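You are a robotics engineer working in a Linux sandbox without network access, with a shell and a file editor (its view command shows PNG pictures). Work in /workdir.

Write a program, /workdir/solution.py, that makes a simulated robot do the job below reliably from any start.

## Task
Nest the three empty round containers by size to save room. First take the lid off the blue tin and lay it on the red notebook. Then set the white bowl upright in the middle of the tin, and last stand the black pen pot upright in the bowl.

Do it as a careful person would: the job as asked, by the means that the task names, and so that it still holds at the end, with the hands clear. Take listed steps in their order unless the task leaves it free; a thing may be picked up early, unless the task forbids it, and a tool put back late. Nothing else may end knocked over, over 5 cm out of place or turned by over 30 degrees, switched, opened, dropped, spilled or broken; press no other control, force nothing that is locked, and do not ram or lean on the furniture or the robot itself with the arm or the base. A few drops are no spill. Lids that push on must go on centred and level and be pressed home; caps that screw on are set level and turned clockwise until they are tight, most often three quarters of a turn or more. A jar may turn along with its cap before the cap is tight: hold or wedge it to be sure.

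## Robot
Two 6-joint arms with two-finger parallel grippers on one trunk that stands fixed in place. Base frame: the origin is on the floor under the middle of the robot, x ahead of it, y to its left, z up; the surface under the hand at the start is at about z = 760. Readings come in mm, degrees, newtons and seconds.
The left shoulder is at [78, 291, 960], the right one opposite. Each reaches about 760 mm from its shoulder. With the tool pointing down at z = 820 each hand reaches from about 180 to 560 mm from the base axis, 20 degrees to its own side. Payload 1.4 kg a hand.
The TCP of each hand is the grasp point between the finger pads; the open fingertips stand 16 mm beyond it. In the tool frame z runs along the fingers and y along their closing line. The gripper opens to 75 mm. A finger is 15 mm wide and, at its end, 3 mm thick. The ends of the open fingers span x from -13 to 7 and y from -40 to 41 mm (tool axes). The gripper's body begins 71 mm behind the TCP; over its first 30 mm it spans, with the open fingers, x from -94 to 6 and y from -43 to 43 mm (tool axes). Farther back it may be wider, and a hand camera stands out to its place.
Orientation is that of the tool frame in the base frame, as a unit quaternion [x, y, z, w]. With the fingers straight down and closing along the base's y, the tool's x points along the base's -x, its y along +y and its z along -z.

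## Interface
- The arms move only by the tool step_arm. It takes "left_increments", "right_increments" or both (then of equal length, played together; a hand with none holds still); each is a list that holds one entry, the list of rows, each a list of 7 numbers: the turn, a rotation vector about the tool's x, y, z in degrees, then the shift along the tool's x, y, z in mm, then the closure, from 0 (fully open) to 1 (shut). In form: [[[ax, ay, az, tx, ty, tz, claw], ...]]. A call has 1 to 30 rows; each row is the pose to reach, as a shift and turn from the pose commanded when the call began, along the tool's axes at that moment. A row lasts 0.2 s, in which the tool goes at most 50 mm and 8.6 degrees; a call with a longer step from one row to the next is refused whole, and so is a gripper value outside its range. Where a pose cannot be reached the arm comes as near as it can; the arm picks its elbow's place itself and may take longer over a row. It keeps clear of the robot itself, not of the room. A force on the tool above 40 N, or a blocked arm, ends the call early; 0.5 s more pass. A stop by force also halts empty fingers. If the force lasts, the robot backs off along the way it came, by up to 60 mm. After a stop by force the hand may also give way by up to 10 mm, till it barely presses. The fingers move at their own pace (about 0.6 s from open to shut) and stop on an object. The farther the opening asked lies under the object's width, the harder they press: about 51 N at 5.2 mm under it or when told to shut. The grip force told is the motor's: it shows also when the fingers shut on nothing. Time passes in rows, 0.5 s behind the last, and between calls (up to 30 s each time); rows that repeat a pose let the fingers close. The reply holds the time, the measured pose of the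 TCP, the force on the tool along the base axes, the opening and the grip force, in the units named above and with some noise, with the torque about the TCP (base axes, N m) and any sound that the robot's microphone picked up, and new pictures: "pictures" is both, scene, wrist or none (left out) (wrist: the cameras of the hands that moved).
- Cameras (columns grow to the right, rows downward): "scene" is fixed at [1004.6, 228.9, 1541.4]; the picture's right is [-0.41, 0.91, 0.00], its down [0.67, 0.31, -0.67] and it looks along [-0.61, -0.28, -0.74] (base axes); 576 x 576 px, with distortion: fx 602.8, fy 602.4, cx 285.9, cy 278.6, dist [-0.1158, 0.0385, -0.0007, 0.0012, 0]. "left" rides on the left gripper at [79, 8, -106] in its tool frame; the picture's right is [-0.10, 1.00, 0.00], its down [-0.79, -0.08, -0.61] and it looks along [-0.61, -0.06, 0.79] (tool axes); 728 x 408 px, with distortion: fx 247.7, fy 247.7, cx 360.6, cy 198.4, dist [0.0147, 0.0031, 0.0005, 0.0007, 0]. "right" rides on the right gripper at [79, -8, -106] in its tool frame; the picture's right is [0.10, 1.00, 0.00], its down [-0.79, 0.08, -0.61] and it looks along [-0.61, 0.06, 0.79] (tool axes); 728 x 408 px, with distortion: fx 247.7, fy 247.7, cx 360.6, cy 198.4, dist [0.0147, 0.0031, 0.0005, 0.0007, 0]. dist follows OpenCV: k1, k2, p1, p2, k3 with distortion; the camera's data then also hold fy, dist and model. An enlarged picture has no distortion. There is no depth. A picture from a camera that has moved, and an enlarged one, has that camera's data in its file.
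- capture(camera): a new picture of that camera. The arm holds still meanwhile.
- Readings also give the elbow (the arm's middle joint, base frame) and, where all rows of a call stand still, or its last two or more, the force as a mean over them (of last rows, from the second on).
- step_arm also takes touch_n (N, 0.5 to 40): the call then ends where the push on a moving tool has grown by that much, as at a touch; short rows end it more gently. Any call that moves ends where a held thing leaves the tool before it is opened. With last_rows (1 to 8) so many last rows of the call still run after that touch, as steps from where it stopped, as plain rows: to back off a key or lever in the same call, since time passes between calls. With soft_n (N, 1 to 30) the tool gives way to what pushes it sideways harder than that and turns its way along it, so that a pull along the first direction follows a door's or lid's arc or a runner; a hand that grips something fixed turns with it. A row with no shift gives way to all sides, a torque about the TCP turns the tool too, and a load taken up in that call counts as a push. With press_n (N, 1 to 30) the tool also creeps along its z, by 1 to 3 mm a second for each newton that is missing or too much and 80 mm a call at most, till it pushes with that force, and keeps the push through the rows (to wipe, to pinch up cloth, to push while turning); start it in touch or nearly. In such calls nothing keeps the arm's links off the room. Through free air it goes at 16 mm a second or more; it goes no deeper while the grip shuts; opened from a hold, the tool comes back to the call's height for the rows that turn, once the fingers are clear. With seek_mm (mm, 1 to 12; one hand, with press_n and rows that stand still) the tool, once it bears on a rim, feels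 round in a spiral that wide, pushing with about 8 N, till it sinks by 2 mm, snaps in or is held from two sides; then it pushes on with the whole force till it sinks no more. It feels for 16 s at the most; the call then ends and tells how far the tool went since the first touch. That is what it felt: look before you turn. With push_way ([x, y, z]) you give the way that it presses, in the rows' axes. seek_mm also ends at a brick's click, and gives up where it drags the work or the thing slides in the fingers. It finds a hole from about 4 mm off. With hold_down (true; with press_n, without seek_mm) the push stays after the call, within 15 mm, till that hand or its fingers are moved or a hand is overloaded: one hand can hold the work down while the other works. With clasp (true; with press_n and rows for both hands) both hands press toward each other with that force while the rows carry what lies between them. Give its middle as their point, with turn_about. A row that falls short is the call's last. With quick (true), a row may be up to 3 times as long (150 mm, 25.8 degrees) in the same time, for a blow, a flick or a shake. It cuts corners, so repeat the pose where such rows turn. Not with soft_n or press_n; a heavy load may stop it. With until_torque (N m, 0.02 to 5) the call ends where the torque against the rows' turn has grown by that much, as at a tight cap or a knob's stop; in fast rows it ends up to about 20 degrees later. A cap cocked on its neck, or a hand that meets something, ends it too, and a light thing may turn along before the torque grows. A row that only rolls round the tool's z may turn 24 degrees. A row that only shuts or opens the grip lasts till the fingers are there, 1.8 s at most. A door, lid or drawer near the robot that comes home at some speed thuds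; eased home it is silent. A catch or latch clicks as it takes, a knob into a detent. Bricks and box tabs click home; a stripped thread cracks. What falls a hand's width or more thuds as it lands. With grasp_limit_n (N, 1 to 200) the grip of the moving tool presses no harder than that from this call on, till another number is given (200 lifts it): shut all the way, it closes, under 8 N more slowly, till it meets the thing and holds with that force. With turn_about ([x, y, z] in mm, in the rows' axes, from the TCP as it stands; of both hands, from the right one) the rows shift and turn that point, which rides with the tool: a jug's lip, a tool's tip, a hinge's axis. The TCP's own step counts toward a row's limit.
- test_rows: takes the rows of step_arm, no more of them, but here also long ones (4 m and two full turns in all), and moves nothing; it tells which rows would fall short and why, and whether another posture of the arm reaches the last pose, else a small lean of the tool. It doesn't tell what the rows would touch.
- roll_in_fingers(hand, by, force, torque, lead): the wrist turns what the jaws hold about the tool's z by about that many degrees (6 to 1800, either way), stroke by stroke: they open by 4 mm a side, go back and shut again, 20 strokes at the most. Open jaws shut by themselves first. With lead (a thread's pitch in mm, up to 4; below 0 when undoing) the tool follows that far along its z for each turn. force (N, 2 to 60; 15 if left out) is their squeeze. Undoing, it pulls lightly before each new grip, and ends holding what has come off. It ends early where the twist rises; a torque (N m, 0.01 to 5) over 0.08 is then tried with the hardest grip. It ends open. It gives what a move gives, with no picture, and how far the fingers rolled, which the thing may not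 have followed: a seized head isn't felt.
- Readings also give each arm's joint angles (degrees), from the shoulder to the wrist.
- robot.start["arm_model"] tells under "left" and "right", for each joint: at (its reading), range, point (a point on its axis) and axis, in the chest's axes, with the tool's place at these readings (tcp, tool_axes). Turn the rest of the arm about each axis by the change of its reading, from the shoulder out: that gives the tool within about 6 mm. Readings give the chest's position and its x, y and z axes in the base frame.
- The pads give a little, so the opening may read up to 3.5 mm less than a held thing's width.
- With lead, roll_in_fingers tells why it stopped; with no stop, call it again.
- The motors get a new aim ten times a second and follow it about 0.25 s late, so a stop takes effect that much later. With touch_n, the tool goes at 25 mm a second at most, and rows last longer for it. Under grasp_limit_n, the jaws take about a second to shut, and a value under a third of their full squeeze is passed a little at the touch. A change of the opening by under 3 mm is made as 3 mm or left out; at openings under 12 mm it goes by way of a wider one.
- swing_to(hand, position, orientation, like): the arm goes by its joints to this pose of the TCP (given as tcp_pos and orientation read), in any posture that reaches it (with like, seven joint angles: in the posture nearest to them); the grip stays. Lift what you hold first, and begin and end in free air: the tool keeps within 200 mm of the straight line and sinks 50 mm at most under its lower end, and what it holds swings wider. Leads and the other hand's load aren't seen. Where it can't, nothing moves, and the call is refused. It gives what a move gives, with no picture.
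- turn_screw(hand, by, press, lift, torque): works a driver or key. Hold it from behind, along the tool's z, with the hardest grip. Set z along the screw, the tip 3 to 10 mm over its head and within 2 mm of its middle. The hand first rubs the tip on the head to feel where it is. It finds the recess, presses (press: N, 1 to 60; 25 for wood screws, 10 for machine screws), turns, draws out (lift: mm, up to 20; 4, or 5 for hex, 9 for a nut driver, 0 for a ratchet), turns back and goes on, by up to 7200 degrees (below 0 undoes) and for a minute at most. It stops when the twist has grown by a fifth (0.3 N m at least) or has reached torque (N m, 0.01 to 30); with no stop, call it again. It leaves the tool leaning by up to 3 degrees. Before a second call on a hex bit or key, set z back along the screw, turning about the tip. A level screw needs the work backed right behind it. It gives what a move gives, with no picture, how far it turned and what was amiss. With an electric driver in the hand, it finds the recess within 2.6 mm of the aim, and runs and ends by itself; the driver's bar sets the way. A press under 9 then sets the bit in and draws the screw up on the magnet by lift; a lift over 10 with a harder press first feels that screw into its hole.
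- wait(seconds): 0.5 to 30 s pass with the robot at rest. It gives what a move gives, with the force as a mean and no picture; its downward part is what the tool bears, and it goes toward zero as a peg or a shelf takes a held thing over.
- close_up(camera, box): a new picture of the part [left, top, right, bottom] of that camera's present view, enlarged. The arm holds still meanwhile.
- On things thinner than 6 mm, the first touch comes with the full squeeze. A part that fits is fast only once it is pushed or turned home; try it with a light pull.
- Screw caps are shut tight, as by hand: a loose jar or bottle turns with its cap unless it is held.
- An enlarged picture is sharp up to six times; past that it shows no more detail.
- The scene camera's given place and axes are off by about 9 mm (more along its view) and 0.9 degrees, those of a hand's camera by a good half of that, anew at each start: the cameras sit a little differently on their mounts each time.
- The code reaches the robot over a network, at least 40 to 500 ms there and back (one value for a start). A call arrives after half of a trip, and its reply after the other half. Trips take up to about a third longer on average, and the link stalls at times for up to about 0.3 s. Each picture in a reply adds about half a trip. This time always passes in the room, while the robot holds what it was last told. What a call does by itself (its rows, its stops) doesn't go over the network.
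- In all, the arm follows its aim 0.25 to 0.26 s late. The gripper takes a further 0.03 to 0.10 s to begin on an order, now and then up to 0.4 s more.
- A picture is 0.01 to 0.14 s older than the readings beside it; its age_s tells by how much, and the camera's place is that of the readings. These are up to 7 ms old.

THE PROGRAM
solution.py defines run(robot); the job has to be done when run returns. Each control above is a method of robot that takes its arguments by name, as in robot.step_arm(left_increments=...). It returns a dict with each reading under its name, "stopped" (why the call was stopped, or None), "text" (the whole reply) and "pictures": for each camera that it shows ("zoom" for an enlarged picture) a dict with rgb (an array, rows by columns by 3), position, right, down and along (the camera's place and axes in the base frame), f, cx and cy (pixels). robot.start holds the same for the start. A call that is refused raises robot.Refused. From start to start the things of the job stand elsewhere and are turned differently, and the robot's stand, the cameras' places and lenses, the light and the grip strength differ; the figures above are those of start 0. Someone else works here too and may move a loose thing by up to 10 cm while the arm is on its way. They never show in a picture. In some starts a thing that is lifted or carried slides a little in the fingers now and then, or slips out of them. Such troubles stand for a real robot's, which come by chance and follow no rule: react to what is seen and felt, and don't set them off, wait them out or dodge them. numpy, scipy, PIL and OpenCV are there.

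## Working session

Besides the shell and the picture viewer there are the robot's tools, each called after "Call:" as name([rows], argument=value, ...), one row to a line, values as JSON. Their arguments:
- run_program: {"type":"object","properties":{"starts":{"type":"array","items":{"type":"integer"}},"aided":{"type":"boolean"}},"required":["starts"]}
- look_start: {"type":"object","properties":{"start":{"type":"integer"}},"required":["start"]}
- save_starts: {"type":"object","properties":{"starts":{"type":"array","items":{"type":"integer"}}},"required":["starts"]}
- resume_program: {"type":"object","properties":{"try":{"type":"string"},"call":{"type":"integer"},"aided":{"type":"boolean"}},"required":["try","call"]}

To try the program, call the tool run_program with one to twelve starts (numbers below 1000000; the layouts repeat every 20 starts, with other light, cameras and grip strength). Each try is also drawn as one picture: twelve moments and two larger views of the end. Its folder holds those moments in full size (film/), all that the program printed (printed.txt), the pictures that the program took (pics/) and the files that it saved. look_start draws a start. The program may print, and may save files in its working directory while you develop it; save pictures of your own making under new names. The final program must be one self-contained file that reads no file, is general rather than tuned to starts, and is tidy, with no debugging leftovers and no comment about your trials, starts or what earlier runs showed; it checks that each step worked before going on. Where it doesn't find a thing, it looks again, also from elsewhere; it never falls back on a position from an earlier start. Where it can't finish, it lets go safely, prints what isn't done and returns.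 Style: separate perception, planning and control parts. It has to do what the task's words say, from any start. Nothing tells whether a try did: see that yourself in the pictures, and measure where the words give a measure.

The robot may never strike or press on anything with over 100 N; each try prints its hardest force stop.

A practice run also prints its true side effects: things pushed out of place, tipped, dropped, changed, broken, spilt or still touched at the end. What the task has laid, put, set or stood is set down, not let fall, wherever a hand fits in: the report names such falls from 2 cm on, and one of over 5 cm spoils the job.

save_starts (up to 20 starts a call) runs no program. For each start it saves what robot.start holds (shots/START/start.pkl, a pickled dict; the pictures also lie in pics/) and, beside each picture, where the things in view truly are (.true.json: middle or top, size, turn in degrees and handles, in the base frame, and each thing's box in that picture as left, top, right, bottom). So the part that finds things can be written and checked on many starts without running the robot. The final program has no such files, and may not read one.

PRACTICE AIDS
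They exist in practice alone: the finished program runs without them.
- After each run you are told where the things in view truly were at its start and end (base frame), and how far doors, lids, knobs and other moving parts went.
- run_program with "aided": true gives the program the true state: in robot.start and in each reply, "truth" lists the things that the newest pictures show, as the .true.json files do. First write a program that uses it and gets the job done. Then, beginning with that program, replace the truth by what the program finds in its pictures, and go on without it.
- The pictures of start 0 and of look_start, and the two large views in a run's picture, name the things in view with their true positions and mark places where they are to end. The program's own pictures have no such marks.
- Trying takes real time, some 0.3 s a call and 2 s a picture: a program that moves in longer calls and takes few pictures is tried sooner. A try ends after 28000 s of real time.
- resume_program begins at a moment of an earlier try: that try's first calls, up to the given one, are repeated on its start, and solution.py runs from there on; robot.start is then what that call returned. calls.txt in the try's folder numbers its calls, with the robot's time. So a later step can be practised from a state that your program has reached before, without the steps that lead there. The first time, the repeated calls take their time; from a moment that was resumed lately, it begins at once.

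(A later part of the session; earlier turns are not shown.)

Call:
run_program(starts=[2,5,10,13,14,15,16,17,18,19], aided=true)

```text
start 2: the program ran to its end; ended at 166 s after 115 calls; force stops 0; side effects: none; picture: runs/012_start2/film.png
truly, at the start (base frame, mm): notions tin middle [511.0, -73.0, 785.0], turned -135.0 degrees; notebook middle [329.0, -288.0, 767.0], turned -165.0 degrees; button bowl middle [733.0, 98.0, 794.0], turned -101.0 degrees; pen pot middle [721.0, -136.0, 809.0], turned -144.0 degrees; button bowl top [733.0, 98.0, 768.0], turned -101.0 degrees; clear ruler middle [357.0, -632.0, 762.0], turned 122.0 degrees; lid middle [511.0, -73.0, 813.0], turned -135.0 degrees; pattern paper middle [429.0, -681.0, 760.0], its own corners [[261.0, -404.0, 761.0], [234.0, -938.0, 761.0], [593.0, -959.0, 768.0], [617.0, -425.0, 764.0]], 100% lying open
truly, at the end (base frame, mm): notions tin middle [511.0, -73.0, 785.0], turned -135.0 degrees; notebook middle [329.0, -288.0, 766.0], turned -165.0 degrees; button bowl middle [511.0, -74.0, 801.0], turned -125.0 degrees; pen pot middle [511.0, -74.0, 830.0], turned -154.0 degrees; button bowl top [511.0, -74.0, 775.0], turned -125.0 degrees; lid middle [327.0, -291.0, 790.0], turned 173.0 degrees; clear ruler middle [357.0, -632.0, 762.0], turned 122.0 degrees; pattern paper middle [429.0, -681.0, 760.0], its own corners [[261.0, -404.0, 761.0], [234.0, -938.0, 761.0], [593.0, -959.0, 768.0], [617.0, -425.0, 764.0]], 100% lying open
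[115] Done
calls 115 clock 163.8 real 237

start 5: the program ran to its end; ended at 183 s after 113 calls; force stops 0; side effects: none; picture: runs/012_start5/film.png
truly, at the start (base frame, mm): notions tin middle [405.0, -108.0, 785.0], turned -135.0 degrees; notebook middle [289.0, -308.0, 766.0], turned -111.0 degrees; button bowl middle [542.0, 150.0, 794.0], turned -103.0 degrees; pen pot middle [640.0, -100.0, 809.0], turned 27.0 degrees; button bowl top [542.0, 150.0, 768.0], turned -103.0 degrees; clear ruler middle [251.0, -667.0, 762.0], turned 121.0 degrees; lid middle [405.0, -108.0, 813.0], turned -135.0 degrees; pattern paper middle [323.0, -717.0, 760.0], its own corners [[155.0, -439.0, 762.0], [128.0, -973.0, 761.0], [487.0, -994.0, 768.0], [511.0, -460.0, 764.0]], 100% lying open
truly, at the end (base frame, mm): notions tin middle [405.0, -107.0, 785.0], turned -135.0 degrees; notebook middle [289.0, -308.0, 766.0], turned -111.0 degrees; button bowl middle [404.0, -108.0, 801.0], turned -131.0 degrees; pen pot middle [404.0, -108.0, 830.0], turned 36.0 degrees; button bowl top [404.0, -108.0, 775.0], turned -131.0 degrees; lid middle [290.0, -308.0, 790.0], turned 165.0 degrees; clear ruler middle [251.0, -667.0, 762.0], turned 121.0 degrees; pattern paper middle [323.0, -717.0, 760.0], its own corners [[155.0, -439.0, 762.0], [128.0, -973.0, 761.0], [487.0, -994.0, 768.0], [511.0, -460.0, 764.0]], 100% lying open
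[113] Done
calls 113 clock 179.4 real 244

start 10: the program ran to its end; ended at 155 s after 113 calls; force stops 0; side effects: none; picture: runs/012_start10/film.png
truly, at the start (base frame, mm): notions tin middle [405.0, -108.0, 785.0], turned -135.0 degrees; notebook middle [262.0, -398.0, 767.0], turned 33.0 degrees; button bowl middle [549.0, 185.0, 794.0], turned 10.0 degrees; pen pot middle [640.0, -122.0, 809.0], turned 170.0 degrees; button bowl top [549.0, 185.0, 768.0], turned 10.0 degrees; lid middle [405.0, -108.0, 813.0], turned -135.0 degrees
truly, at the end (base frame, mm): notions tin middle [405.0, -108.0, 785.0], turned -135.0 degrees; notebook middle [262.0, -398.0, 766.0], turned 33.0 degrees; button bowl middle [404.0, -110.0, 801.0], turned -26.0 degrees; pen pot middle [404.0, -110.0, 830.0], turned -176.0 degrees; button bowl top [404.0, -110.0, 775.0], turned -26.0 degrees; lid middle [294.0, -394.0, 790.0], turned 157.0 degrees; clear ruler middle [251.0, -667.0, 762.0], turned 121.0 degrees; pattern paper middle [323.0, -717.0, 760.0], its own corners [[155.0, -439.0, 762.0], [128.0, -973.0, 761.0], [487.0, -994.0, 768.0], [511.0, -460.0, 764.0]], 100% lying open
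[113] Done
calls 113 clock 153.2 real 226

start 13: the program ran to its end; ended at 168 s after 118 calls; force stops 0; side effects: none; picture: runs/012_start13/film.png
truly, at the start (base frame, mm): notions tin middle [476.0, -108.0, 785.0], turned -135.0 degrees; notebook middle [362.0, -324.0, 767.0], turned 16.0 degrees; button bowl middle [680.0, 22.0, 794.0], turned -107.0 degrees; pen pot middle [624.0, -188.0, 809.0], turned -97.0 degrees; button bowl top [680.0, 22.0, 768.0], turned -107.0 degrees; lid middle [476.0, -108.0, 813.0], turned -135.0 degrees
truly, at the end (base frame, mm): notions tin middle [475.0, -108.0, 785.0], turned -135.0 degrees; notebook middle [362.0, -324.0, 766.0], turned 16.0 degrees; button bowl middle [475.0, -107.0, 801.0], turned -113.0 degrees; pen pot middle [475.0, -107.0, 830.0], turned -96.0 degrees; button bowl top [475.0, -107.0, 775.0], turned -113.0 degrees; lid middle [366.0, -320.0, 790.0], turned -164.0 degrees; clear ruler middle [321.0, -667.0, 762.0], turned 121.0 degrees; pattern paper middle [393.0, -717.0, 760.0], its own corners [[226.0, -439.0, 762.0], [199.0, -973.0, 761.0], [557.0, -994.0, 768.0], [582.0, -460.0, 764.0]], 100% lying open
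[118] Done
calls 118 clock 165.9 real 237

start 14: the program ran to its end; ended at 198 s after 112 calls; force stops 0; side effects: none; picture: runs/012_start14/film.png
truly, at the start (base frame, mm): notions tin middle [440.0, -73.0, 785.0], turned -135.0 degrees; notebook middle [363.0, -311.0, 767.0], turned -135.0 degrees; button bowl middle [518.0, 214.0, 794.0], turned 97.0 degrees; pen pot middle [614.0, -226.0, 809.0], turned -166.0 degrees; button bowl top [518.0, 214.0, 768.0], turned 97.0 degrees; clear ruler middle [286.0, -632.0, 762.0], turned 121.0 degrees; lid middle [440.0, -73.0, 813.0], turned -135.0 degrees; pattern paper middle [358.0, -681.0, 760.0], its own corners [[191.0, -404.0, 762.0], [164.0, -938.0, 761.0], [522.0, -959.0, 768.0], [546.0, -425.0, 764.0]], 100% lying open
truly, at the end (base frame, mm): notions tin middle [440.0, -74.0, 785.0], turned -135.0 degrees; notebook middle [363.0, -311.0, 766.0], turned -135.0 degrees; button bowl middle [439.0, -74.0, 801.0], turned 60.0 degrees; pen pot middle [439.0, -74.0, 830.0], turned -130.0 degrees; button bowl top [439.0, -74.0, 775.0], turned 60.0 degrees; lid middle [366.0, -318.0, 790.0], turned 171.0 degrees; clear ruler middle [286.0, -632.0, 762.0], turned 121.0 degrees; pattern paper middle [358.0, -681.0, 760.0], its own corners [[191.0, -404.0, 762.0], [164.0, -938.0, 761.0], [522.0, -959.0, 768.0], [546.0, -425.0, 764.0]], 100% lying open
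[112] Done
calls 112 clock 193.3 real 265

start 15: the program ran to its end; ended at 150 s after 112 calls; force stops 0; side effects: none; picture: runs/012_start15/film.png
truly, at the start (base frame, mm): notions tin middle [440.0, -73.0, 785.0], turned -135.0 degrees; notebook middle [313.0, -356.0, 767.0], turned -69.0 degrees; button bowl middle [516.0, 198.0, 794.0], turned 21.0 degrees; pen pot middle [649.0, -220.0, 809.0], turned 57.0 degrees; button bowl top [516.0, 198.0, 768.0], turned 21.0 degrees; lid middle [440.0, -73.0, 813.0], turned -135.0 degrees
truly, at the end (base frame, mm): notions tin middle [440.0, -72.0, 785.0], turned -135.0 degrees; notebook middle [313.0, -356.0, 766.0], turned -69.0 degrees; button bowl middle [440.0, -77.0, 801.0], turned -8.0 degrees; pen pot middle [440.0, -77.0, 830.0], turned 89.0 degrees; button bowl top [440.0, -77.0, 775.0], turned -8.0 degrees; lid middle [318.0, -359.0, 790.0], turned 155.0 degrees; clear ruler middle [286.0, -632.0, 762.0], turned 121.0 degrees; pattern paper middle [358.0, -681.0, 760.0], its own corners [[191.0, -404.0, 762.0], [164.0, -938.0, 761.0], [522.0, -958.0, 768.0], [546.0, -424.0, 764.0]], 100% lying open
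[112] Done
calls 112 clock 148.6 real 220

start 16: the program ran to its end; ended at 241 s after 151 calls; force stops 0; side effects: none; picture: runs/012_start16/film.png
truly, at the start (base frame, mm): notions tin middle [440.0, -143.0, 785.0], turned -135.0 degrees; notebook middle [278.0, -322.0, 766.0], turned -49.0 degrees; button bowl middle [691.0, 6.0, 794.0], turned -16.0 degrees; pen pot middle [573.0, -291.0, 809.0], turned -125.0 degrees; button bowl top [691.0, 6.0, 768.0], turned -16.0 degrees; lid middle [440.0, -143.0, 813.0], turned -135.0 degrees
truly, at the end (base frame, mm): notions tin middle [440.0, -143.0, 785.0], turned -135.0 degrees; notebook middle [278.0, -322.0, 766.0], turned -49.0 degrees; button bowl middle [443.0, -145.0, 801.0], turned 2.0 degrees; pen pot middle [444.0, -145.0, 830.0], turned -105.0 degrees; button bowl top [443.0, -145.0, 775.0], turned 2.0 degrees; lid middle [313.0, -322.0, 790.0], turned 164.0 degrees; clear ruler middle [286.0, -702.0, 762.0], turned 121.0 degrees; pattern paper middle [358.0, -752.0, 760.0], its own corners [[191.0, -474.0, 762.0], [164.0, -1008.0, 761.0], [522.0, -1029.0, 768.0], [546.0, -495.0, 764.0]], 100% lying open
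[63] Setback: the left arm stopped: stopped in row 6 (left hand): the held thing left the tool;
[63] Setback: the bowl is no longer in the hand.
[151] Done
calls 151 clock 238.0 real 315

start 17: the program ran to its end; ended at 320 s after 202 calls; force stops 0; side effects: none; picture: runs/012_start17/film.png
truly, at the start (base frame, mm): notions tin middle [440.0, -73.0, 785.0], turned -135.0 degrees; notebook middle [365.0, -298.0, 767.0], turned 40.0 degrees; button bowl middle [704.0, 57.0, 794.0], turned 10.0 degrees; pen pot middle [626.0, -208.0, 809.0], turned -137.0 degrees; button bowl top [704.0, 57.0, 768.0], turned 10.0 degrees; lid middle [440.0, -73.0, 813.0], turned -135.0 degrees
truly, at the end (base frame, mm): notions tin middle [440.0, -72.0, 785.0], turned -135.0 degrees; notebook middle [365.0, -298.0, 766.0], turned 40.0 degrees; button bowl middle [439.0, -75.0, 801.0], turned -6.0 degrees; pen pot middle [439.0, -75.0, 830.0], turned -89.0 degrees; button bowl top [439.0, -75.0, 775.0], turned -6.0 degrees; lid middle [369.0, -295.0, 790.0], turned -172.0 degrees; clear ruler middle [286.0, -632.0, 762.0], turned 121.0 degrees; pattern paper middle [358.0, -681.0, 760.0], its own corners [[191.0, -404.0, 762.0], [164.0, -938.0, 761.0], [522.0, -958.0, 768.0], [546.0, -424.0, 764.0]], 100% lying open
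[94] Setback: the pen pot is not where it was.
[124] Setback: the right arm stopped: stopped in row 7 (right hand): the held thing left the too
[124] Setback: the pen pot is no longer in the hand.
[153] Setback: the right arm stopped: stopped in row 8 (right hand): the held thing left the too
[153] Setback: the pen pot is no longer in the hand.
[202] Done
calls 202 clock 317.8 real 469

start 18: the program ran to its end; ended at 444 s after 335 calls; force stops 0; side effects: notions tin was pushed out of place; picture: runs/012_start18/film.png
truly, at the start (base frame, mm): notions tin middle [476.0, -108.0, 785.0], turned -135.0 degrees; notebook middle [297.0, -355.0, 766.0], turned 92.0 degrees; button bowl middle [670.0, 43.0, 794.0], turned -144.0 degrees; pen pot middle [769.0, -188.0, 809.0], turned -1.0 degrees; button bowl top [670.0, 43.0, 768.0], turned -144.0 degrees; lid middle [476.0, -108.0, 813.0], turned -135.0 degrees
truly, at the end (base frame, mm): notions tin middle [405.0, -165.0, 785.0], turned -128.0 degrees; notebook middle [297.0, -355.0, 766.0], turned 92.0 degrees; button bowl middle [406.0, -164.0, 801.0], turned -160.0 degrees; pen pot middle [406.0, -164.0, 830.0], turned 12.0 degrees; button bowl top [406.0, -164.0, 775.0], turned -160.0 degrees; lid middle [300.0, -353.0, 790.0], turned 165.0 degrees; clear ruler middle [322.0, -667.0, 762.0], turned 121.0 degrees; pattern paper middle [393.0, -717.0, 760.0], its own corners [[226.0, -439.0, 762.0], [199.0, -973.0, 761.0], [557.0, -994.0, 768.0], [582.0, -460.0, 764.0]], 100% lying open
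[53] Setback: the bowl is not where it was.
[81] Setback: the bowl can't be carried to its place.
[87] Setback: the bowl can't be carried to its place.
[93] Setback: the bowl can't be carried to its place.
[148] Setback: the tin is not where it was.
[335] Done
calls 335 clock 442.1 real 712

start 19: the program ran to its end; ended at 155 s after 113 calls; force stops 0; side effects: none; picture: runs/012_start19/film.png
truly, at the start (base frame, mm): notions tin middle [413.0, 260.0, 785.0], turned -90.0 degrees; notebook middle [378.0, -85.0, 766.0], turned -36.0 degrees; button bowl middle [393.0, 489.0, 794.0], turned 50.0 degrees; pen pot middle [615.0, 468.0, 809.0], turned 67.0 degrees; button bowl top [393.0, 489.0, 768.0], turned 50.0 degrees; lid middle [413.0, 260.0, 813.0], turned -90.0 degrees; clear ruler middle [699.0, -244.0, 762.0], turned 166.0 degrees; marker cap middle [507.0, -611.0, 769.0], turned -55.0 degrees; pattern paper middle [785.0, -229.0, 760.0], its own corners [[470.0, -151.0, 762.0], [829.0, -547.0, 761.0], [1097.0, -309.0, 768.0], [736.0, 86.0, 764.0]], 100% lying open
truly, at the end (base frame, mm): notions tin middle [412.0, 261.0, 785.0], turned -90.0 degrees; notebook middle [378.0, -85.0, 766.0], turned -36.0 degrees; button bowl middle [413.0, 260.0, 801.0], turned 15.0 degrees; pen pot middle [413.0, 260.0, 830.0], turned 45.0 degrees; button bowl top [413.0, 260.0, 775.0], turned 15.0 degrees; marker cap middle [507.0, -611.0, 769.0], turned -55.0 degrees; pattern weight middle [485.0, -755.0, 777.0], turned -90.0 degrees
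[113] Done
calls 113 clock 153.3 real 230
```

```bash
cd /workdir; awk -F'[][ ]' '$2>=46 && $2<=175' runs/012_start18/trace.txt | grep -v "search notebook" | cut -c1-200 | head -130
```

```text
[46 51s]   survey []tin [ 472.1 -123.1  760. ] 0.0; lid [ 295.6 -371.6  773. ] 0.0; bowl [665.6  29.5 760. ] 0.0; pen pot [ 766.2 -200.4  760. ] 0.0; notebook [ 296. -372.  773.] 0.0;
[46 51s] pick_up bowl
[46 51s]   grasps [('left', 2.0, 40), ('left', 2.1, 34), ('left', 2.2, 40)]
[49 60s]   locate left bowl OK [660.1  54.2 734.7] lean 4.6 d [ -0.6  22.6 -25.5] dt 4.6 seen 0.39 sup 1.00 sc 2.48 0.2s T [670.  43. 794.] foot 760.0 tilt 0
[49 60s]   learn left err [ -0.6  -1.1  -0.5  -2.   -1.    0.9 -12.   -2.8   0.4]
[50 63s]   settle [583.4   3.3 864.9] miss [-2.9  0.8  0.9] [ 0.   0.1 -0.2] slack 20 trim [0. 0. 0. 0. 0. 0.]
[51 63s]   locate left bowl FAIL [666.3  13.5 772.1] lean 4.3 d [  1.2 -11.   11.9] dt 4.3 seen 0.66 sup 0.39 sc 0.77 0.1s T [701. -12. 794.] foot 760.0 tilt 0
[52 65s]   set_fingers (45.0,) width 45.1
[53 66s] PRINT Setback: the bowl is not where it was.
[53 66s] look_around
[56 73s]   locate scene lid OK [ 296.6 -370.4  774.5] lean 0.7 d [1.2 1.3 1.5] dt 0.7 seen 1.00 sup 0.85 sc 1.58 0.3s T [ 300. -353.  790.] foot 773.0 tilt 0
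[57 73s]   locate scene tin OK [ 470.6 -124.1  759.1] lean 1.2 d [-0.5 -0.5 -0.9] dt 1.2 seen 1.00 sup 0.79 sc 1.81 0.6s T [ 476. -108.  785.] foot 760.0 tilt 0
[58 73s]   locate scene bowl FAIL [664.   13.3 767.2] lean 0.8 d [ -1.3 -15.4   7.2] dt 0.8 seen 1.00 sup 0.04 sc 0.04 0.7s T [701. -12. 794.] foot 760.0 tilt 0
[59 73s]   locate scene pen pot OK [ 765.8 -201.4  759.5] lean 0.4 d [-0.1 -0.3 -0.5] dt 0.4 seen 1.00 sup 0.72 sc 0.97 0.6s T [ 769. -188.  809.] foot 760.0 tilt 0
[62 73s]   locate scene bowl OK [697.1 -24.  761. ] lean 0.4 d [1.3 3.6 1. ] dt 0.4 seen 1.00 sup 1.00 sc 2.46 0.2s T [701. -12. 794.] foot 760.0 tilt 0
[63 73s]   locate scene bowl OK [ 487.4 -107.6  771.7] lean 0.2 d [11.6 12.2 11.7] dt 0.2 seen 1.00 sup 0.61 sc 1.57 0.2s T [701. -12. 794.] foot 760.0 tilt 0
[64 73s]   locate scene bowl OK [ 487.6 -107.4  772. ] lean 0.3 d [-32.2 -19.6  12. ] dt 0.3 seen 1.00 sup 0.59 sc 1.56 0.3s T [701. -12. 794.] foot 760.0 tilt 0
[65 73s]   locate scene bowl FAIL [670.3  -7.2 758.6] lean 2.7 d [  5.3 -33.6  -1.5] dt 2.7 seen 1.00 sup 0.08 sc 0.05 0.2s T [701. -12. 794.] foot 760.0 tilt 0
[66 73s]   locate scene bowl OK [697.1 -24.  760.9] lean 0.4 d [ 0.   0.1 -0.2] dt 0.2 seen 1.00 sup 1.00 sc 2.47 0.2s T [701. -12. 794.] foot 760.0 tilt 0
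[67 73s]   locate scene bowl OK [697.1 -24.  761. ] lean 0.4 d [-0.1 -0.  -0.7] dt 0.1 seen 1.00 sup 1.00 sc 2.47 0.4s T [701. -12. 794.] foot 760.0 tilt 0
[67 73s]   search bowl True
[67 73s]   survey []tin [ 472.1 -123.1  760. ] 0.0; lid [ 295.6 -371.5  773. ] 0.0; bowl [697.  -24.9 760. ] 0.0; pen pot [ 766.2 -200.4  760. ] 0.0; notebook [ 296. -372.  773.] 0.0;
[67 73s] pick_up bowl
[67 73s]   grasps [('right', 3.4, 46), ('right', 3.4, 46), ('left', 4.0, 53)]
[69 84s]   locate right bowl OK [703.5 -28.1 765.7] lean 0.9 d [ 5.5 -3.   5.7] dt 0.9 seen 0.73 sup 0.92 sc 2.02 0.2s T [701. -12. 794.] foot 760.0 tilt 0
[69 84s]   learn right err [ 0.1  0.5  0.5  2.9 -1.7  0.6  7.7 -9.7 -1.2]
[71 90s]   settle [650.3 -95.1 862.8] miss [-0.7 -0.6 -0.4] [ 0.1  0.1 -0.2] slack 21 trim [ 0.   0.  -0.1 -0.1 -0.   0.1]
[72 90s]   locate right bowl OK [700.7 -28.6 759.3] lean 0.7 d [ 3.7 -4.5 -0.7] dt 0.7 seen 0.65 sup 0.94 sc 1.92 0.2s T [701. -12. 794.] foot 760.0 tilt 0
[72 90s]   learn right err [ 0.4  0.4  0.4  3.1 -1.8  0.1  6.1 -7.2 -1. ]
[74 96s]   settle [659.8 -86.  828.2] miss [1.1 0.6 2.4] [-0.2 -0.5  0.1] slack 19 trim [-0.   0.1 -0.1  0.1  0.2  0.2]
[75 96s]   locate right bowl OK [692.2 -22.1 761.3] lean 1.2 d [-3.6  2.2  1.2] dt 1.2 seen 0.84 sup 0.67 sc 1.34 0.2s T [701. -12. 794.] foot 760.0 tilt 0
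[75 96s]   learn right err [ 0.4  0.7  0.5  2.2 -2.7 -0.   6.3 -7.3 -1.6]
[76 99s]   settle [658.9 -86.  826.2] miss [0.2 0.7 0.4] [-0.2  0.3  0.4] slack 19 trim [ 0.   0.2 -0.1  0.1 -0.1 -0.1]
[77 101s]   set_fingers (0.0,) width 4.2
[79 106s]   settle [659.3 -84.5 845.3] miss [ 0.3  0.9 -3.8] [-0.1  0.  -0.2] slack 16 trim [-0.  -0.2 -0.1  0.3 -0.   0.1]
[80 106s]   locate right bowl OK [691.1 -26.9 782.8] lean 3.3 d [-2.6 -1.1  1.6] dt 3.3 seen 0.84 sup 0.69 sc 1.37 0.2s T [701. -13. 811.] foot 774.0 tilt 2
[80 106s]   locate right bowl OK [689.8 -26.7 780.2] lean 6.8 d [ 3.7 -3.1 -1.2] dt 7.7 seen 0.89 sup 0.66 sc 1.41 0.2s T [701. -13. 811.] foot 774.0 tilt 2
[80 106s]   locate right bowl OK [701.6 -27.2 777.6] lean 2.3 d [ 0.   0.8 -4.4] dt 9.5 seen 0.89 sup 0.60 sc 1.25 0.1s T [701. -13. 811.] foot 774.0 tilt 2
[80 106s]   locate right bowl FAIL [679.9 -13.4 783.1] lean 17.7 d [ 6.5 -4.3 -1.6] dt 5.7 seen 0.85 sup 0.41 sc 0.71 0.2s T [701. -13. 811.] foot 774.0 tilt 2
[80 106s]   locate right bowl FAIL [718.2 -34.2 781.5] lean 16.9 d [-2.   2.5 -5. ] dt 6.5 seen 0.86 sup 0.45 sc 0.67 0.1s T [701. -13. 811.] foot 774.0 tilt 2
[81 106s]   locate scene bowl OK [696.3 -26.3 777.7] lean 1.5 d [-0. -0. -2.] dt 5.6 seen 0.88 sup 1.00 sc 2.43 0.2s T [701. -13. 811.] foot 774.0 tilt 2
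[81 106s]   learn right err [ 0.6  1.2  0.6 -0.9 -3.7 -0.2 -1.2 -9.  -3.2]
[81 106s] set_down tin
[81 106s] PRINT Setback: the bowl can't be carried to its place.
[82 106s]   locate right bowl OK [693.4 -25.2 781.3] lean 4.5 d [ 0.3  0.1 -0.1] dt 0.2 seen 0.89 sup 0.62 sc 1.44 0.2s T [701. -13. 811.] foot 774.0 tilt 2
[82 106s]   locate right bowl FAIL [680.3 -13.1 784.7] lean 14.0 d [-0.8  0.1  2. ] dt 4.4 seen 0.76 sup 0.50 sc 0.86 0.2s T [701. -13. 811.] foot 774.0 tilt 2
[82 106s]   locate right bowl OK [694.8 -25.3 784.1] lean 1.4 d [-6.1  2.4  1.6] dt 8.1 seen 0.86 sup 0.69 sc 1.36 0.2s T [701. -13. 811.] foot 774.0 tilt 2
[82 106s]   locate right bowl FAIL [672.3  -9.2 787.6] lean 19.5 d [ 0.2 -0.7  2.6] dt 7.9 seen 0.66 sup 0.32 sc 0.65 0.2s T [701. -13. 811.] foot 774.0 tilt 2
[82 106s]   locate right bowl FAIL [720.8 -34.5 783.8] lean 18.9 d [-2.4  3.9 -4.2] dt 4.8 seen 0.86 sup 0.41 sc 0.69 0.2s T [701. -13. 811.] foot 774.0 tilt 2
[83 106s]   locate scene bowl OK [696.3 -26.2 777.7] lean 1.5 d [-1.  -1.1 -3.4] dt 3.4 seen 0.88 sup 1.00 sc 2.43 0.2s T [701. -13. 811.] foot 774.0 tilt 2
[83 106s]   learn right err [ 0.7  1.3  0.7 -2.2 -4.1 -0.3 -4.4 -9.7 -4. ]
[84 106s]   locate scene lid OK [ 296.2 -371.1  774.7] lean 1.2 d [0.8 0.3 1.7] dt 1.2 seen 0.42 sup 0.74 sc 1.21 0.2s T [ 300. -353.  790.] foot 773.0 tilt 0
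[85 106s]   locate scene tin OK [ 466.6 -127.   753. ] lean 1.6 d [-4.3 -3.  -7. ] dt 1.6 seen 0.42 sup 0.97 sc 1.93 0.6s T [ 476. -108.  785.] foot 760.0 tilt 0
[86 106s]   locate scene pen pot OK [ 765.8 -201.4  759.5] lean 0.4 d [-0.1 -0.3 -0.5] dt 0.4 seen 1.00 sup 0.72 sc 0.98 0.4s T [ 769. -188.  809.] foot 760.0 tilt 0
[87 106s]   survey ['notebook']tin [ 471.8 -122.2  760. ] 0.0; lid [ 295.1 -372.7  773. ] 0.0; bowl [694.9 -24.4 782.4] 3.4; pen pot [ 766.2 -200.4  760. ] 0.0; notebook [ 296. -372.  773.] 0.0;
[87 106s] set_down tin
[87 106s] PRINT Setback: the bowl can't be carried to its place.
[88 106s]   locate right bowl OK [694.2 -24.8 783.5] lean 2.6 d [-2.  -0.   1.1] dt 1.1 seen 0.89 sup 0.63 sc 1.37 0.4s T [701. -14. 811.] foot 774.0 tilt 2
[88 106s]   locate right bowl FAIL [681.7 -12.2 785.4] lean 13.2 d [-1.3 -0.1  1.9] dt 4.5 seen 0.78 sup 0.47 sc 0.83 0.2s T [701. -14. 811.] foot 774.0 tilt 2
[88 106s]   locate right bowl OK [705.9 -25.5 780.7] lean 4.8 d [-1.2  2.  -3.2] dt 5.3 seen 0.89 sup 0.60 sc 1.26 0.2s T [701. -14. 811.] foot 774.0 tilt 2
[88 106s]   locate right bowl FAIL [672.5  -7.3 788.2] lean 20.1 d [ 0.  -0.7  2.1] dt 7.2 seen 0.65 sup 0.34 sc 0.68 0.2s T [701. -14. 811.] foot 774.0 tilt 2
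[88 106s]   locate right bowl FAIL [721.3 -34.1 785.3] lean 19.6 d [-3.2  3.9 -4.3] dt 4.4 seen 0.86 sup 0.45 sc 0.66 0.1s T [701. -14. 811.] foot 774.0 tilt 2
[89 106s]   locate scene bowl OK [696.4 -26.2 777.5] lean 1.5 d [ 0.8 -1.8 -6. ] dt 1.2 seen 0.88 sup 1.00 sc 2.42 0.2s T [701. -14. 810.] foot 773.0 tilt 2
[89 106s]   learn right err [ 0.7  1.5  0.7 -2.6 -4.2 -0.2 -4.1 -9.5 -4.3]
[90 106s]   locate scene lid OK [ 295.5 -371.8  773.9] lean 1.3 d [0.7 0.7 0.9] dt 1.3 seen 0.43 sup 0.71 sc 1.20 0.2s T [ 300. -353.  790.] foot 773.0 tilt 0
[91 106s]   locate scene tin OK [ 466.9 -126.9  753.4] lean 1.6 d [-3.9 -3.7 -6.6] dt 1.6 seen 0.43 sup 0.98 sc 1.91 0.2s T [ 476. -108.  785.] foot 760.0 tilt 0
[92 106s]   locate scene pen pot OK [ 765.8 -201.4  759.5] lean 0.4 d [-0.1 -0.3 -0.5] dt 0.4 seen 1.00 sup 0.73 sc 0.98 0.4s T [ 769. -188.  809.] foot 760.0 tilt 0
[93 106s]   survey ['notebook']tin [ 471.7 -122.2  760. ] 0.0; lid [ 295.1 -372.8  773. ] 0.0; bowl [696.3 -24.3 783.4] 2.2; pen pot [ 766.2 -200.4  760. ] 0.0; notebook [ 296. -372.  773.] 0.0;
[93 106s] set_down tin
[93 106s] PRINT Setback: the bowl can't be carried to its place.
[94 106s]   locate right bowl OK [696.1 -24.3 783.3] lean 2.2 d [-0.2 -0.1 -0.1] dt 0.1 seen 0.89 sup 0.65 sc 1.35 0.2s T [701. -14. 810.] foot 773.0 tilt 2
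[94 106s]   locate right bowl FAIL [682.8 -11.5 786.2] lean 11.7 d [-2.   0.7  1.7] dt 4.7 seen 0.72 sup 0.43 sc 0.87 0.2s T [701. -14. 810.] foot 773.0 tilt 2
[94 106s]   locate right bowl OK [708.3 -25.  780.4] lean 5.2 d [ 1.3  1.9 -4.2] dt 6.0 seen 0.89 sup 0.60 sc 1.27 0.2s T [701. -14. 810.] foot 773.0 tilt 2
[94 106s]   locate right bowl FAIL [686.1 -12.4 785.4] lean 13.6 d [ 5.9 -3.5 -0.1] dt 11.9 seen 0.84 sup 0.45 sc 0.71 0.2s T [701. -14. 810.] foot 773.0 tilt 2
[94 106s]   locate right bowl FAIL [724.9 -31.  785.5] lean 20.4 d [-1.   3.6 -4.6] dt 7.0 seen 0.86 sup 0.45 sc 0.71 0.2s T [701. -14. 810.] foot 773.0 tilt 2
[95 106s]   locate scene bowl OK [696.3 -26.4 777.2] lean 1.6 d [-0.7 -2.1 -6.1] dt 0.8 seen 0.87 sup 1.00 sc 2.42 0.2s T [701. -14. 810.] foot 773.0 tilt 2
[95 106s]   learn right err [ 0.7  1.5  0.7 -2.9 -4.4 -0.2 -4.2 -9.5 -4.5]
[96 106s]   locate scene lid OK [ 295.8 -371.6  774. ] lean 1.0 d [0.9 1.  1. ] dt 1.0 seen 0.44 sup 0.75 sc 1.17 0.2s T [ 300. -353.  790.] foot 773.0 tilt 0
[97 106s]   locate scene tin OK [ 466.7 -126.9  753.1] lean 1.6 d [-3.9 -3.9 -6.9] dt 1.6 seen 0.42 sup 0.97 sc 1.93 0.2s T [ 476. -108.  785.] foot 760.0 tilt 0
[98 106s]   locate scene pen pot OK [ 765.8 -201.4  759.4] lean 0.4 d [-0.1 -0.4 -0.6] dt 0.4 seen 1.00 sup 0.71 sc 0.97 0.4s T [ 769. -188.  809.] foot 760.0 tilt 0
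[99 106s]   survey ['notebook']tin [ 471.7 -122.2  760. ] 0.0; lid [ 295.2 -372.7  773. ] 0.0; bowl [696.8 -24.2 782.8] 2.0; pen pot [ 766.2 -200.4  760. ] 0.0; notebook [ 296. -372.  773.] 0.0;
[99 106s] put_aside
[99 106s] set_down
[101 116s]   locate right bowl OK [695.3 -26.5 773.1] lean 1.8 d [ 1.   0.2 -0.7] dt 0.8 seen 0.89 sup 0.59 sc 1.36 0.5s T [700. -19. 799.] foot 763.0 tilt 1
[101 116s]   locate right bowl FAIL [686.3 -11.7 774.4] lean 16.3 d [ 5.  -1.1 -1.8] dt 7.0 seen 0.88 sup 0.36 sc 0.77 0.2s T [700. -19. 799.] foot 763.0 tilt 1
[101 116s]   locate right bowl OK [707.  -28.4 771. ] lean 5.5 d [ 1.5  2.1 -4. ] dt 6.0 seen 0.91 sup 0.62 sc 1.38 0.1s T [700. -19. 799.] foot 763.0 tilt 1
[101 116s]   locate right bowl FAIL [685.8 -12.6 774.5] lean 15.8 d [ 7.7 -3.2 -2.1] dt 10.6 seen 0.83 sup 0.38 sc 0.75 0.2s T [700. -19. 799.] foot 763.0 tilt 1
[101 116s]   locate right bowl FAIL [721.9 -36.5 776.7] lean 20.6 d [-1.4  3.9 -3.9] dt 6.0 seen 0.87 sup 0.51 sc 0.75 0.1s T [700. -19. 799.] foot 763.0 tilt 1
[102 116s]   locate scene bowl OK [695.6 -31.5 766.8] lean 0.8 d [-4.4 -3.7 -3.9] dt 6.0 seen 0.87 sup 1.00 sc 2.46 0.2s T [700. -19. 799.] foot 763.0 tilt 1
[102 116s]   learn right err [  0.5   1.4   1.1  -1.6  -3.7  -0.2  -2.9 -10.6  -3.3]
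[103 119s]   settle [654.8 -81.9 835.5] miss [ 1.9 -0.   2.8] [-0.5 -0.3  0.4] slack 11 trim [-0.  -0.2 -0.1  0.3 -0.   0.1]
[105 124s]   settle [652.2 -82.6 849.3] miss [-0.6 -0.8 -2.2] [ 0.1  0.2 -0.1] slack 8 trim [ 0.  -0.2 -0.4  0.5 -0.1  0.1]
[106 124s]   locate right bowl OK [694.7 -26.2 783. ] lean 0.9 d [-0.7 -0.4  0.3] dt 0.7 seen 0.89 sup 0.58 sc 1.44 0.3s T [694. -13. 819.] foot 776.0 tilt 5
[106 124s]   locate right bowl FAIL [684.8 -26.2 784.1] lean 8.8 d [ 2.4 -2.9  1.2] dt 6.4 seen 0.89 sup 0.50 sc 1.24 0.2s T [694. -13. 819.] foot 776.0 tilt 5
[106 124s]   locate right bowl OK [694.9 -26.1 782.9] lean 0.9 d [-3.8  2.5 -1. ] dt 11.9 seen 0.89 sup 0.58 sc 1.44 0.2s T [694. -13. 819.] foot 776.0 tilt 5
[106 124s]   locate right bowl FAIL [668.2 -11.6 791.5] lean 19.5 d [-1.1 -2.1  5. ] dt 3.5 seen 0.64 sup 0.42 sc 0.92 0.2s T [694. -13. 819.] foot 776.0 tilt 5
[106 124s]   locate right bowl FAIL [727.4 -37.2 790. ] lean 26.8 d [-3.6  4.6 -3.3] dt 8.5 seen 0.86 sup 0.48 sc 0.79 0.3s T [694. -13. 819.] foot 776.0 tilt 5
[107 124s]   locate scene bowl OK [687.2 -24.5 786.1] lean 4.7 d [-3.3  0.9  2.9] dt 3.8 seen 0.88 sup 1.00 sc 2.40 0.2s T [694. -13. 819.] foot 776.0 tilt 5
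[107 124s]   learn right err [  0.4   1.4   0.5  -0.2  -2.8  -0.7  -2.7 -12.2  -4. ]
[110 134s]   settle [652.4 -82.  845.4] miss [-1.7  0.1 -1.8] [ 0.2  0.2 -0.3] slack 10 trim [-0.1 -0.4 -0.5  0.4 -0.   0. ]
[112 139s]   settle [655.1 -81.1 833.2] miss [ 0.9  1.1 -0.5] [-0.5 -0.2  0.1] slack 12 trim [-0.1 -0.3 -0.9  1.  -0.1  0.1]
[113 139s]   locate right bowl OK [699.5 -23.4 767.3] lean 0.8 d [ 0.7  0.3 -0.8] dt 0.4 seen 0.91 sup 0.67 sc 1.40 0.3s T [702. -10. 804.] foot 766.0 tilt 2
[113 139s]   locate right bowl OK [688.5 -23.7 768.6] lean 7.9 d [ 3.5 -2.2  0.3] dt 6.6 seen 0.89 sup 0.59 sc 1.34 0.3s T [702. -10. 804.] foot 766.0 tilt 2
[113 139s]   locate right bowl OK [699.5 -23.3 767.3] lean 0.8 d [-2.6  3.  -2.1] dt 11.0 seen 0.91 sup 0.67 sc 1.40 0.4s T [702. -10. 804.] foot 766.0 tilt 2
[113 139s]   locate right bowl FAIL [674.1  -9.1 774.7] lean 18.4 d [ 1.4 -2.   3.2] dt 4.3 seen 0.75 sup 0.44 sc 0.87 0.5s T [702. -10. 804.] foot 766.0 tilt 2
[113 139s]   locate right bowl FAIL [722.4 -34.  773.3] lean 21.8 d [-4.4  5.  -3.1] dt 4.7 seen 0.86 sup 0.43 sc 0.78 0.3s T [702. -10. 804.] foot 766.0 tilt 2
[114 139s]   locate scene bowl OK [697.  -21.9 771.4] lean 2.5 d [1.3 0.8 4.1] dt 3.3 seen 0.88 sup 1.00 sc 2.46 0.4s T [702. -10. 804.] foot 766.0 tilt 2
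[114 139s]   learn right err [  0.3   1.3   0.6   0.4  -2.3  -0.7  -0.9 -12.8  -3.6]
[114 139s]   settle [655.2 -82.4 832.4] miss [ 1.3  0.4 -0.2] [-0.1 -0.1  0.1] slack 13 trim [-0.1 -0.3 -0.9  1.  -0.1  0.1]
[116 142s]   locate right bowl OK [698.2 -24.4 758.5] lean 0.4 d [ 0.3 -0.  -0.3] dt 0.4 seen 0.91 sup 0.62 sc 1.40 0.2s T [702. -10. 797.] foot 758.0 tilt 3
[116 142s]   locate right bowl FAIL [685.6 -19.9 760.9] lean 9.6 d [ 2.2 -2.3  1.7] dt 2.4 seen 0.89 sup 0.54 sc 1.10 0.2s T [702. -10. 797.] foot 758.0 tilt 3
[116 142s]   locate right bowl OK [698.7 -24.2 758.3] lean 0.6 d [-3.   2.8 -1.9] dt 11.0 seen 0.91 sup 0.65 sc 1.40 0.3s T [702. -10. 797.] foot 758.0 tilt 3
[116 142s]   locate right bowl FAIL [671.8  -8.9 766.5] lean 20.3 d [ 1.4 -2.5  3.7] dt 3.1 seen 0.69 sup 0.42 sc 0.93 0.3s T [702. -10. 797.] foot 758.0 tilt 3
[116 142s]   locate right bowl FAIL [721.1 -37.3 765.2] lean 22.4 d [-5.6  4.8 -2.3] dt 3.4 seen 0.86 sup 0.52 sc 0.80 0.3s T [702. -10. 797.] foot 758.0 tilt 3
[117 142s]   locate scene bowl OK [696.1 -22.3 763.7] lean 2.6 d [1.1 1.6 5.4] dt 3.1 seen 0.88 sup 1.00 sc 2.46 0.2s T [702. -10. 797.] foot 758.0 tilt 3
[117 142s]   learn right err [  0.2   1.2   0.7   0.9  -1.9  -0.8   0.7 -13.2  -3.2]
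[119 146s]   unload [652.1 -85.1 820. ]
[120 148s]   set_fingers (22.0,) width 22.1
[121 150s] look_around
[123 156s]   locate scene lid OK [ 296.8 -370.2  774.7] lean 0.7 d [1.7 2.6 1.7] dt 0.7 seen 1.00 sup 0.87 sc 1.58 0.2s T [ 300. -353.  790.] foot 773.0 tilt 0
[124 156s]   locate scene tin OK [ 470.8 -124.   759.2] lean 1.2 d [-0.1 -1.3 -0.8] dt 1.2 seen 1.00 sup 0.78 sc 1.82 0.4s T [ 476. -108.  785.] foot 760.0 tilt 0
[125 156s]   locate scene bowl OK [695.6 -22.3 761. ] lean 0.4 d [0.3 4.3 9.1] dt 0.7 seen 1.00 sup 1.00 sc 2.46 0.6s T [700. -10. 794.] foot 760.0 tilt 0
[126 156s]   locate scene pen pot OK [ 765.8 -201.3  759.6] lean 0.4 d [-0.1 -0.3 -0.4] dt 0.4 seen 1.00 sup 0.73 sc 0.98 0.4s T [ 769. -188.  809.] foot 760.0 tilt 0
[127 156s]   survey []tin [ 472.1 -123.1  760. ] 0.0; lid [ 295.6 -371.6  773. ] 0.0; bowl [695.4 -23.2 760. ] 0.0; pen pot [ 766.2 -200.4  760. ] 0.0; notebook [ 296. -372.  773.] 0.0;
[127 156s] pick_up bowl
[127 156s]   grasps [('left', 3.9, 53), ('right', 4.0, 46), ('left', 4.0, 53)]
[130 165s]   locate left bowl OK [692.5  -2.  732. ] lean 5.1 d [  2.3  18.2 -28.3] dt 5.1 seen 0.27 sup 0.93 sc 2.27 0.3s T [700. -10. 794.] foot 760.0 tilt 0
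[130 165s]   learn left err [ -0.4  -1.   -0.3  -2.5  -1.6   0.7 -13.3   1.7   0.1]
[132 171s]   settle [616.8 -50.7 863.4] miss [-0.1 -0.1  1.2] [-0.3  0.   0.1] slack 11 trim [ 0.   0.2 -0.3  0.2 -0.2  0. ]
[133 171s]   locate left bowl OK [697.2 -22.8 764.5] lean 1.7 d [3.6 1.2 4.4] dt 1.7 seen 0.47 sup 1.00 sc 2.18 0.2s T [700. -10. 794.] foot 760.0 tilt 0
```

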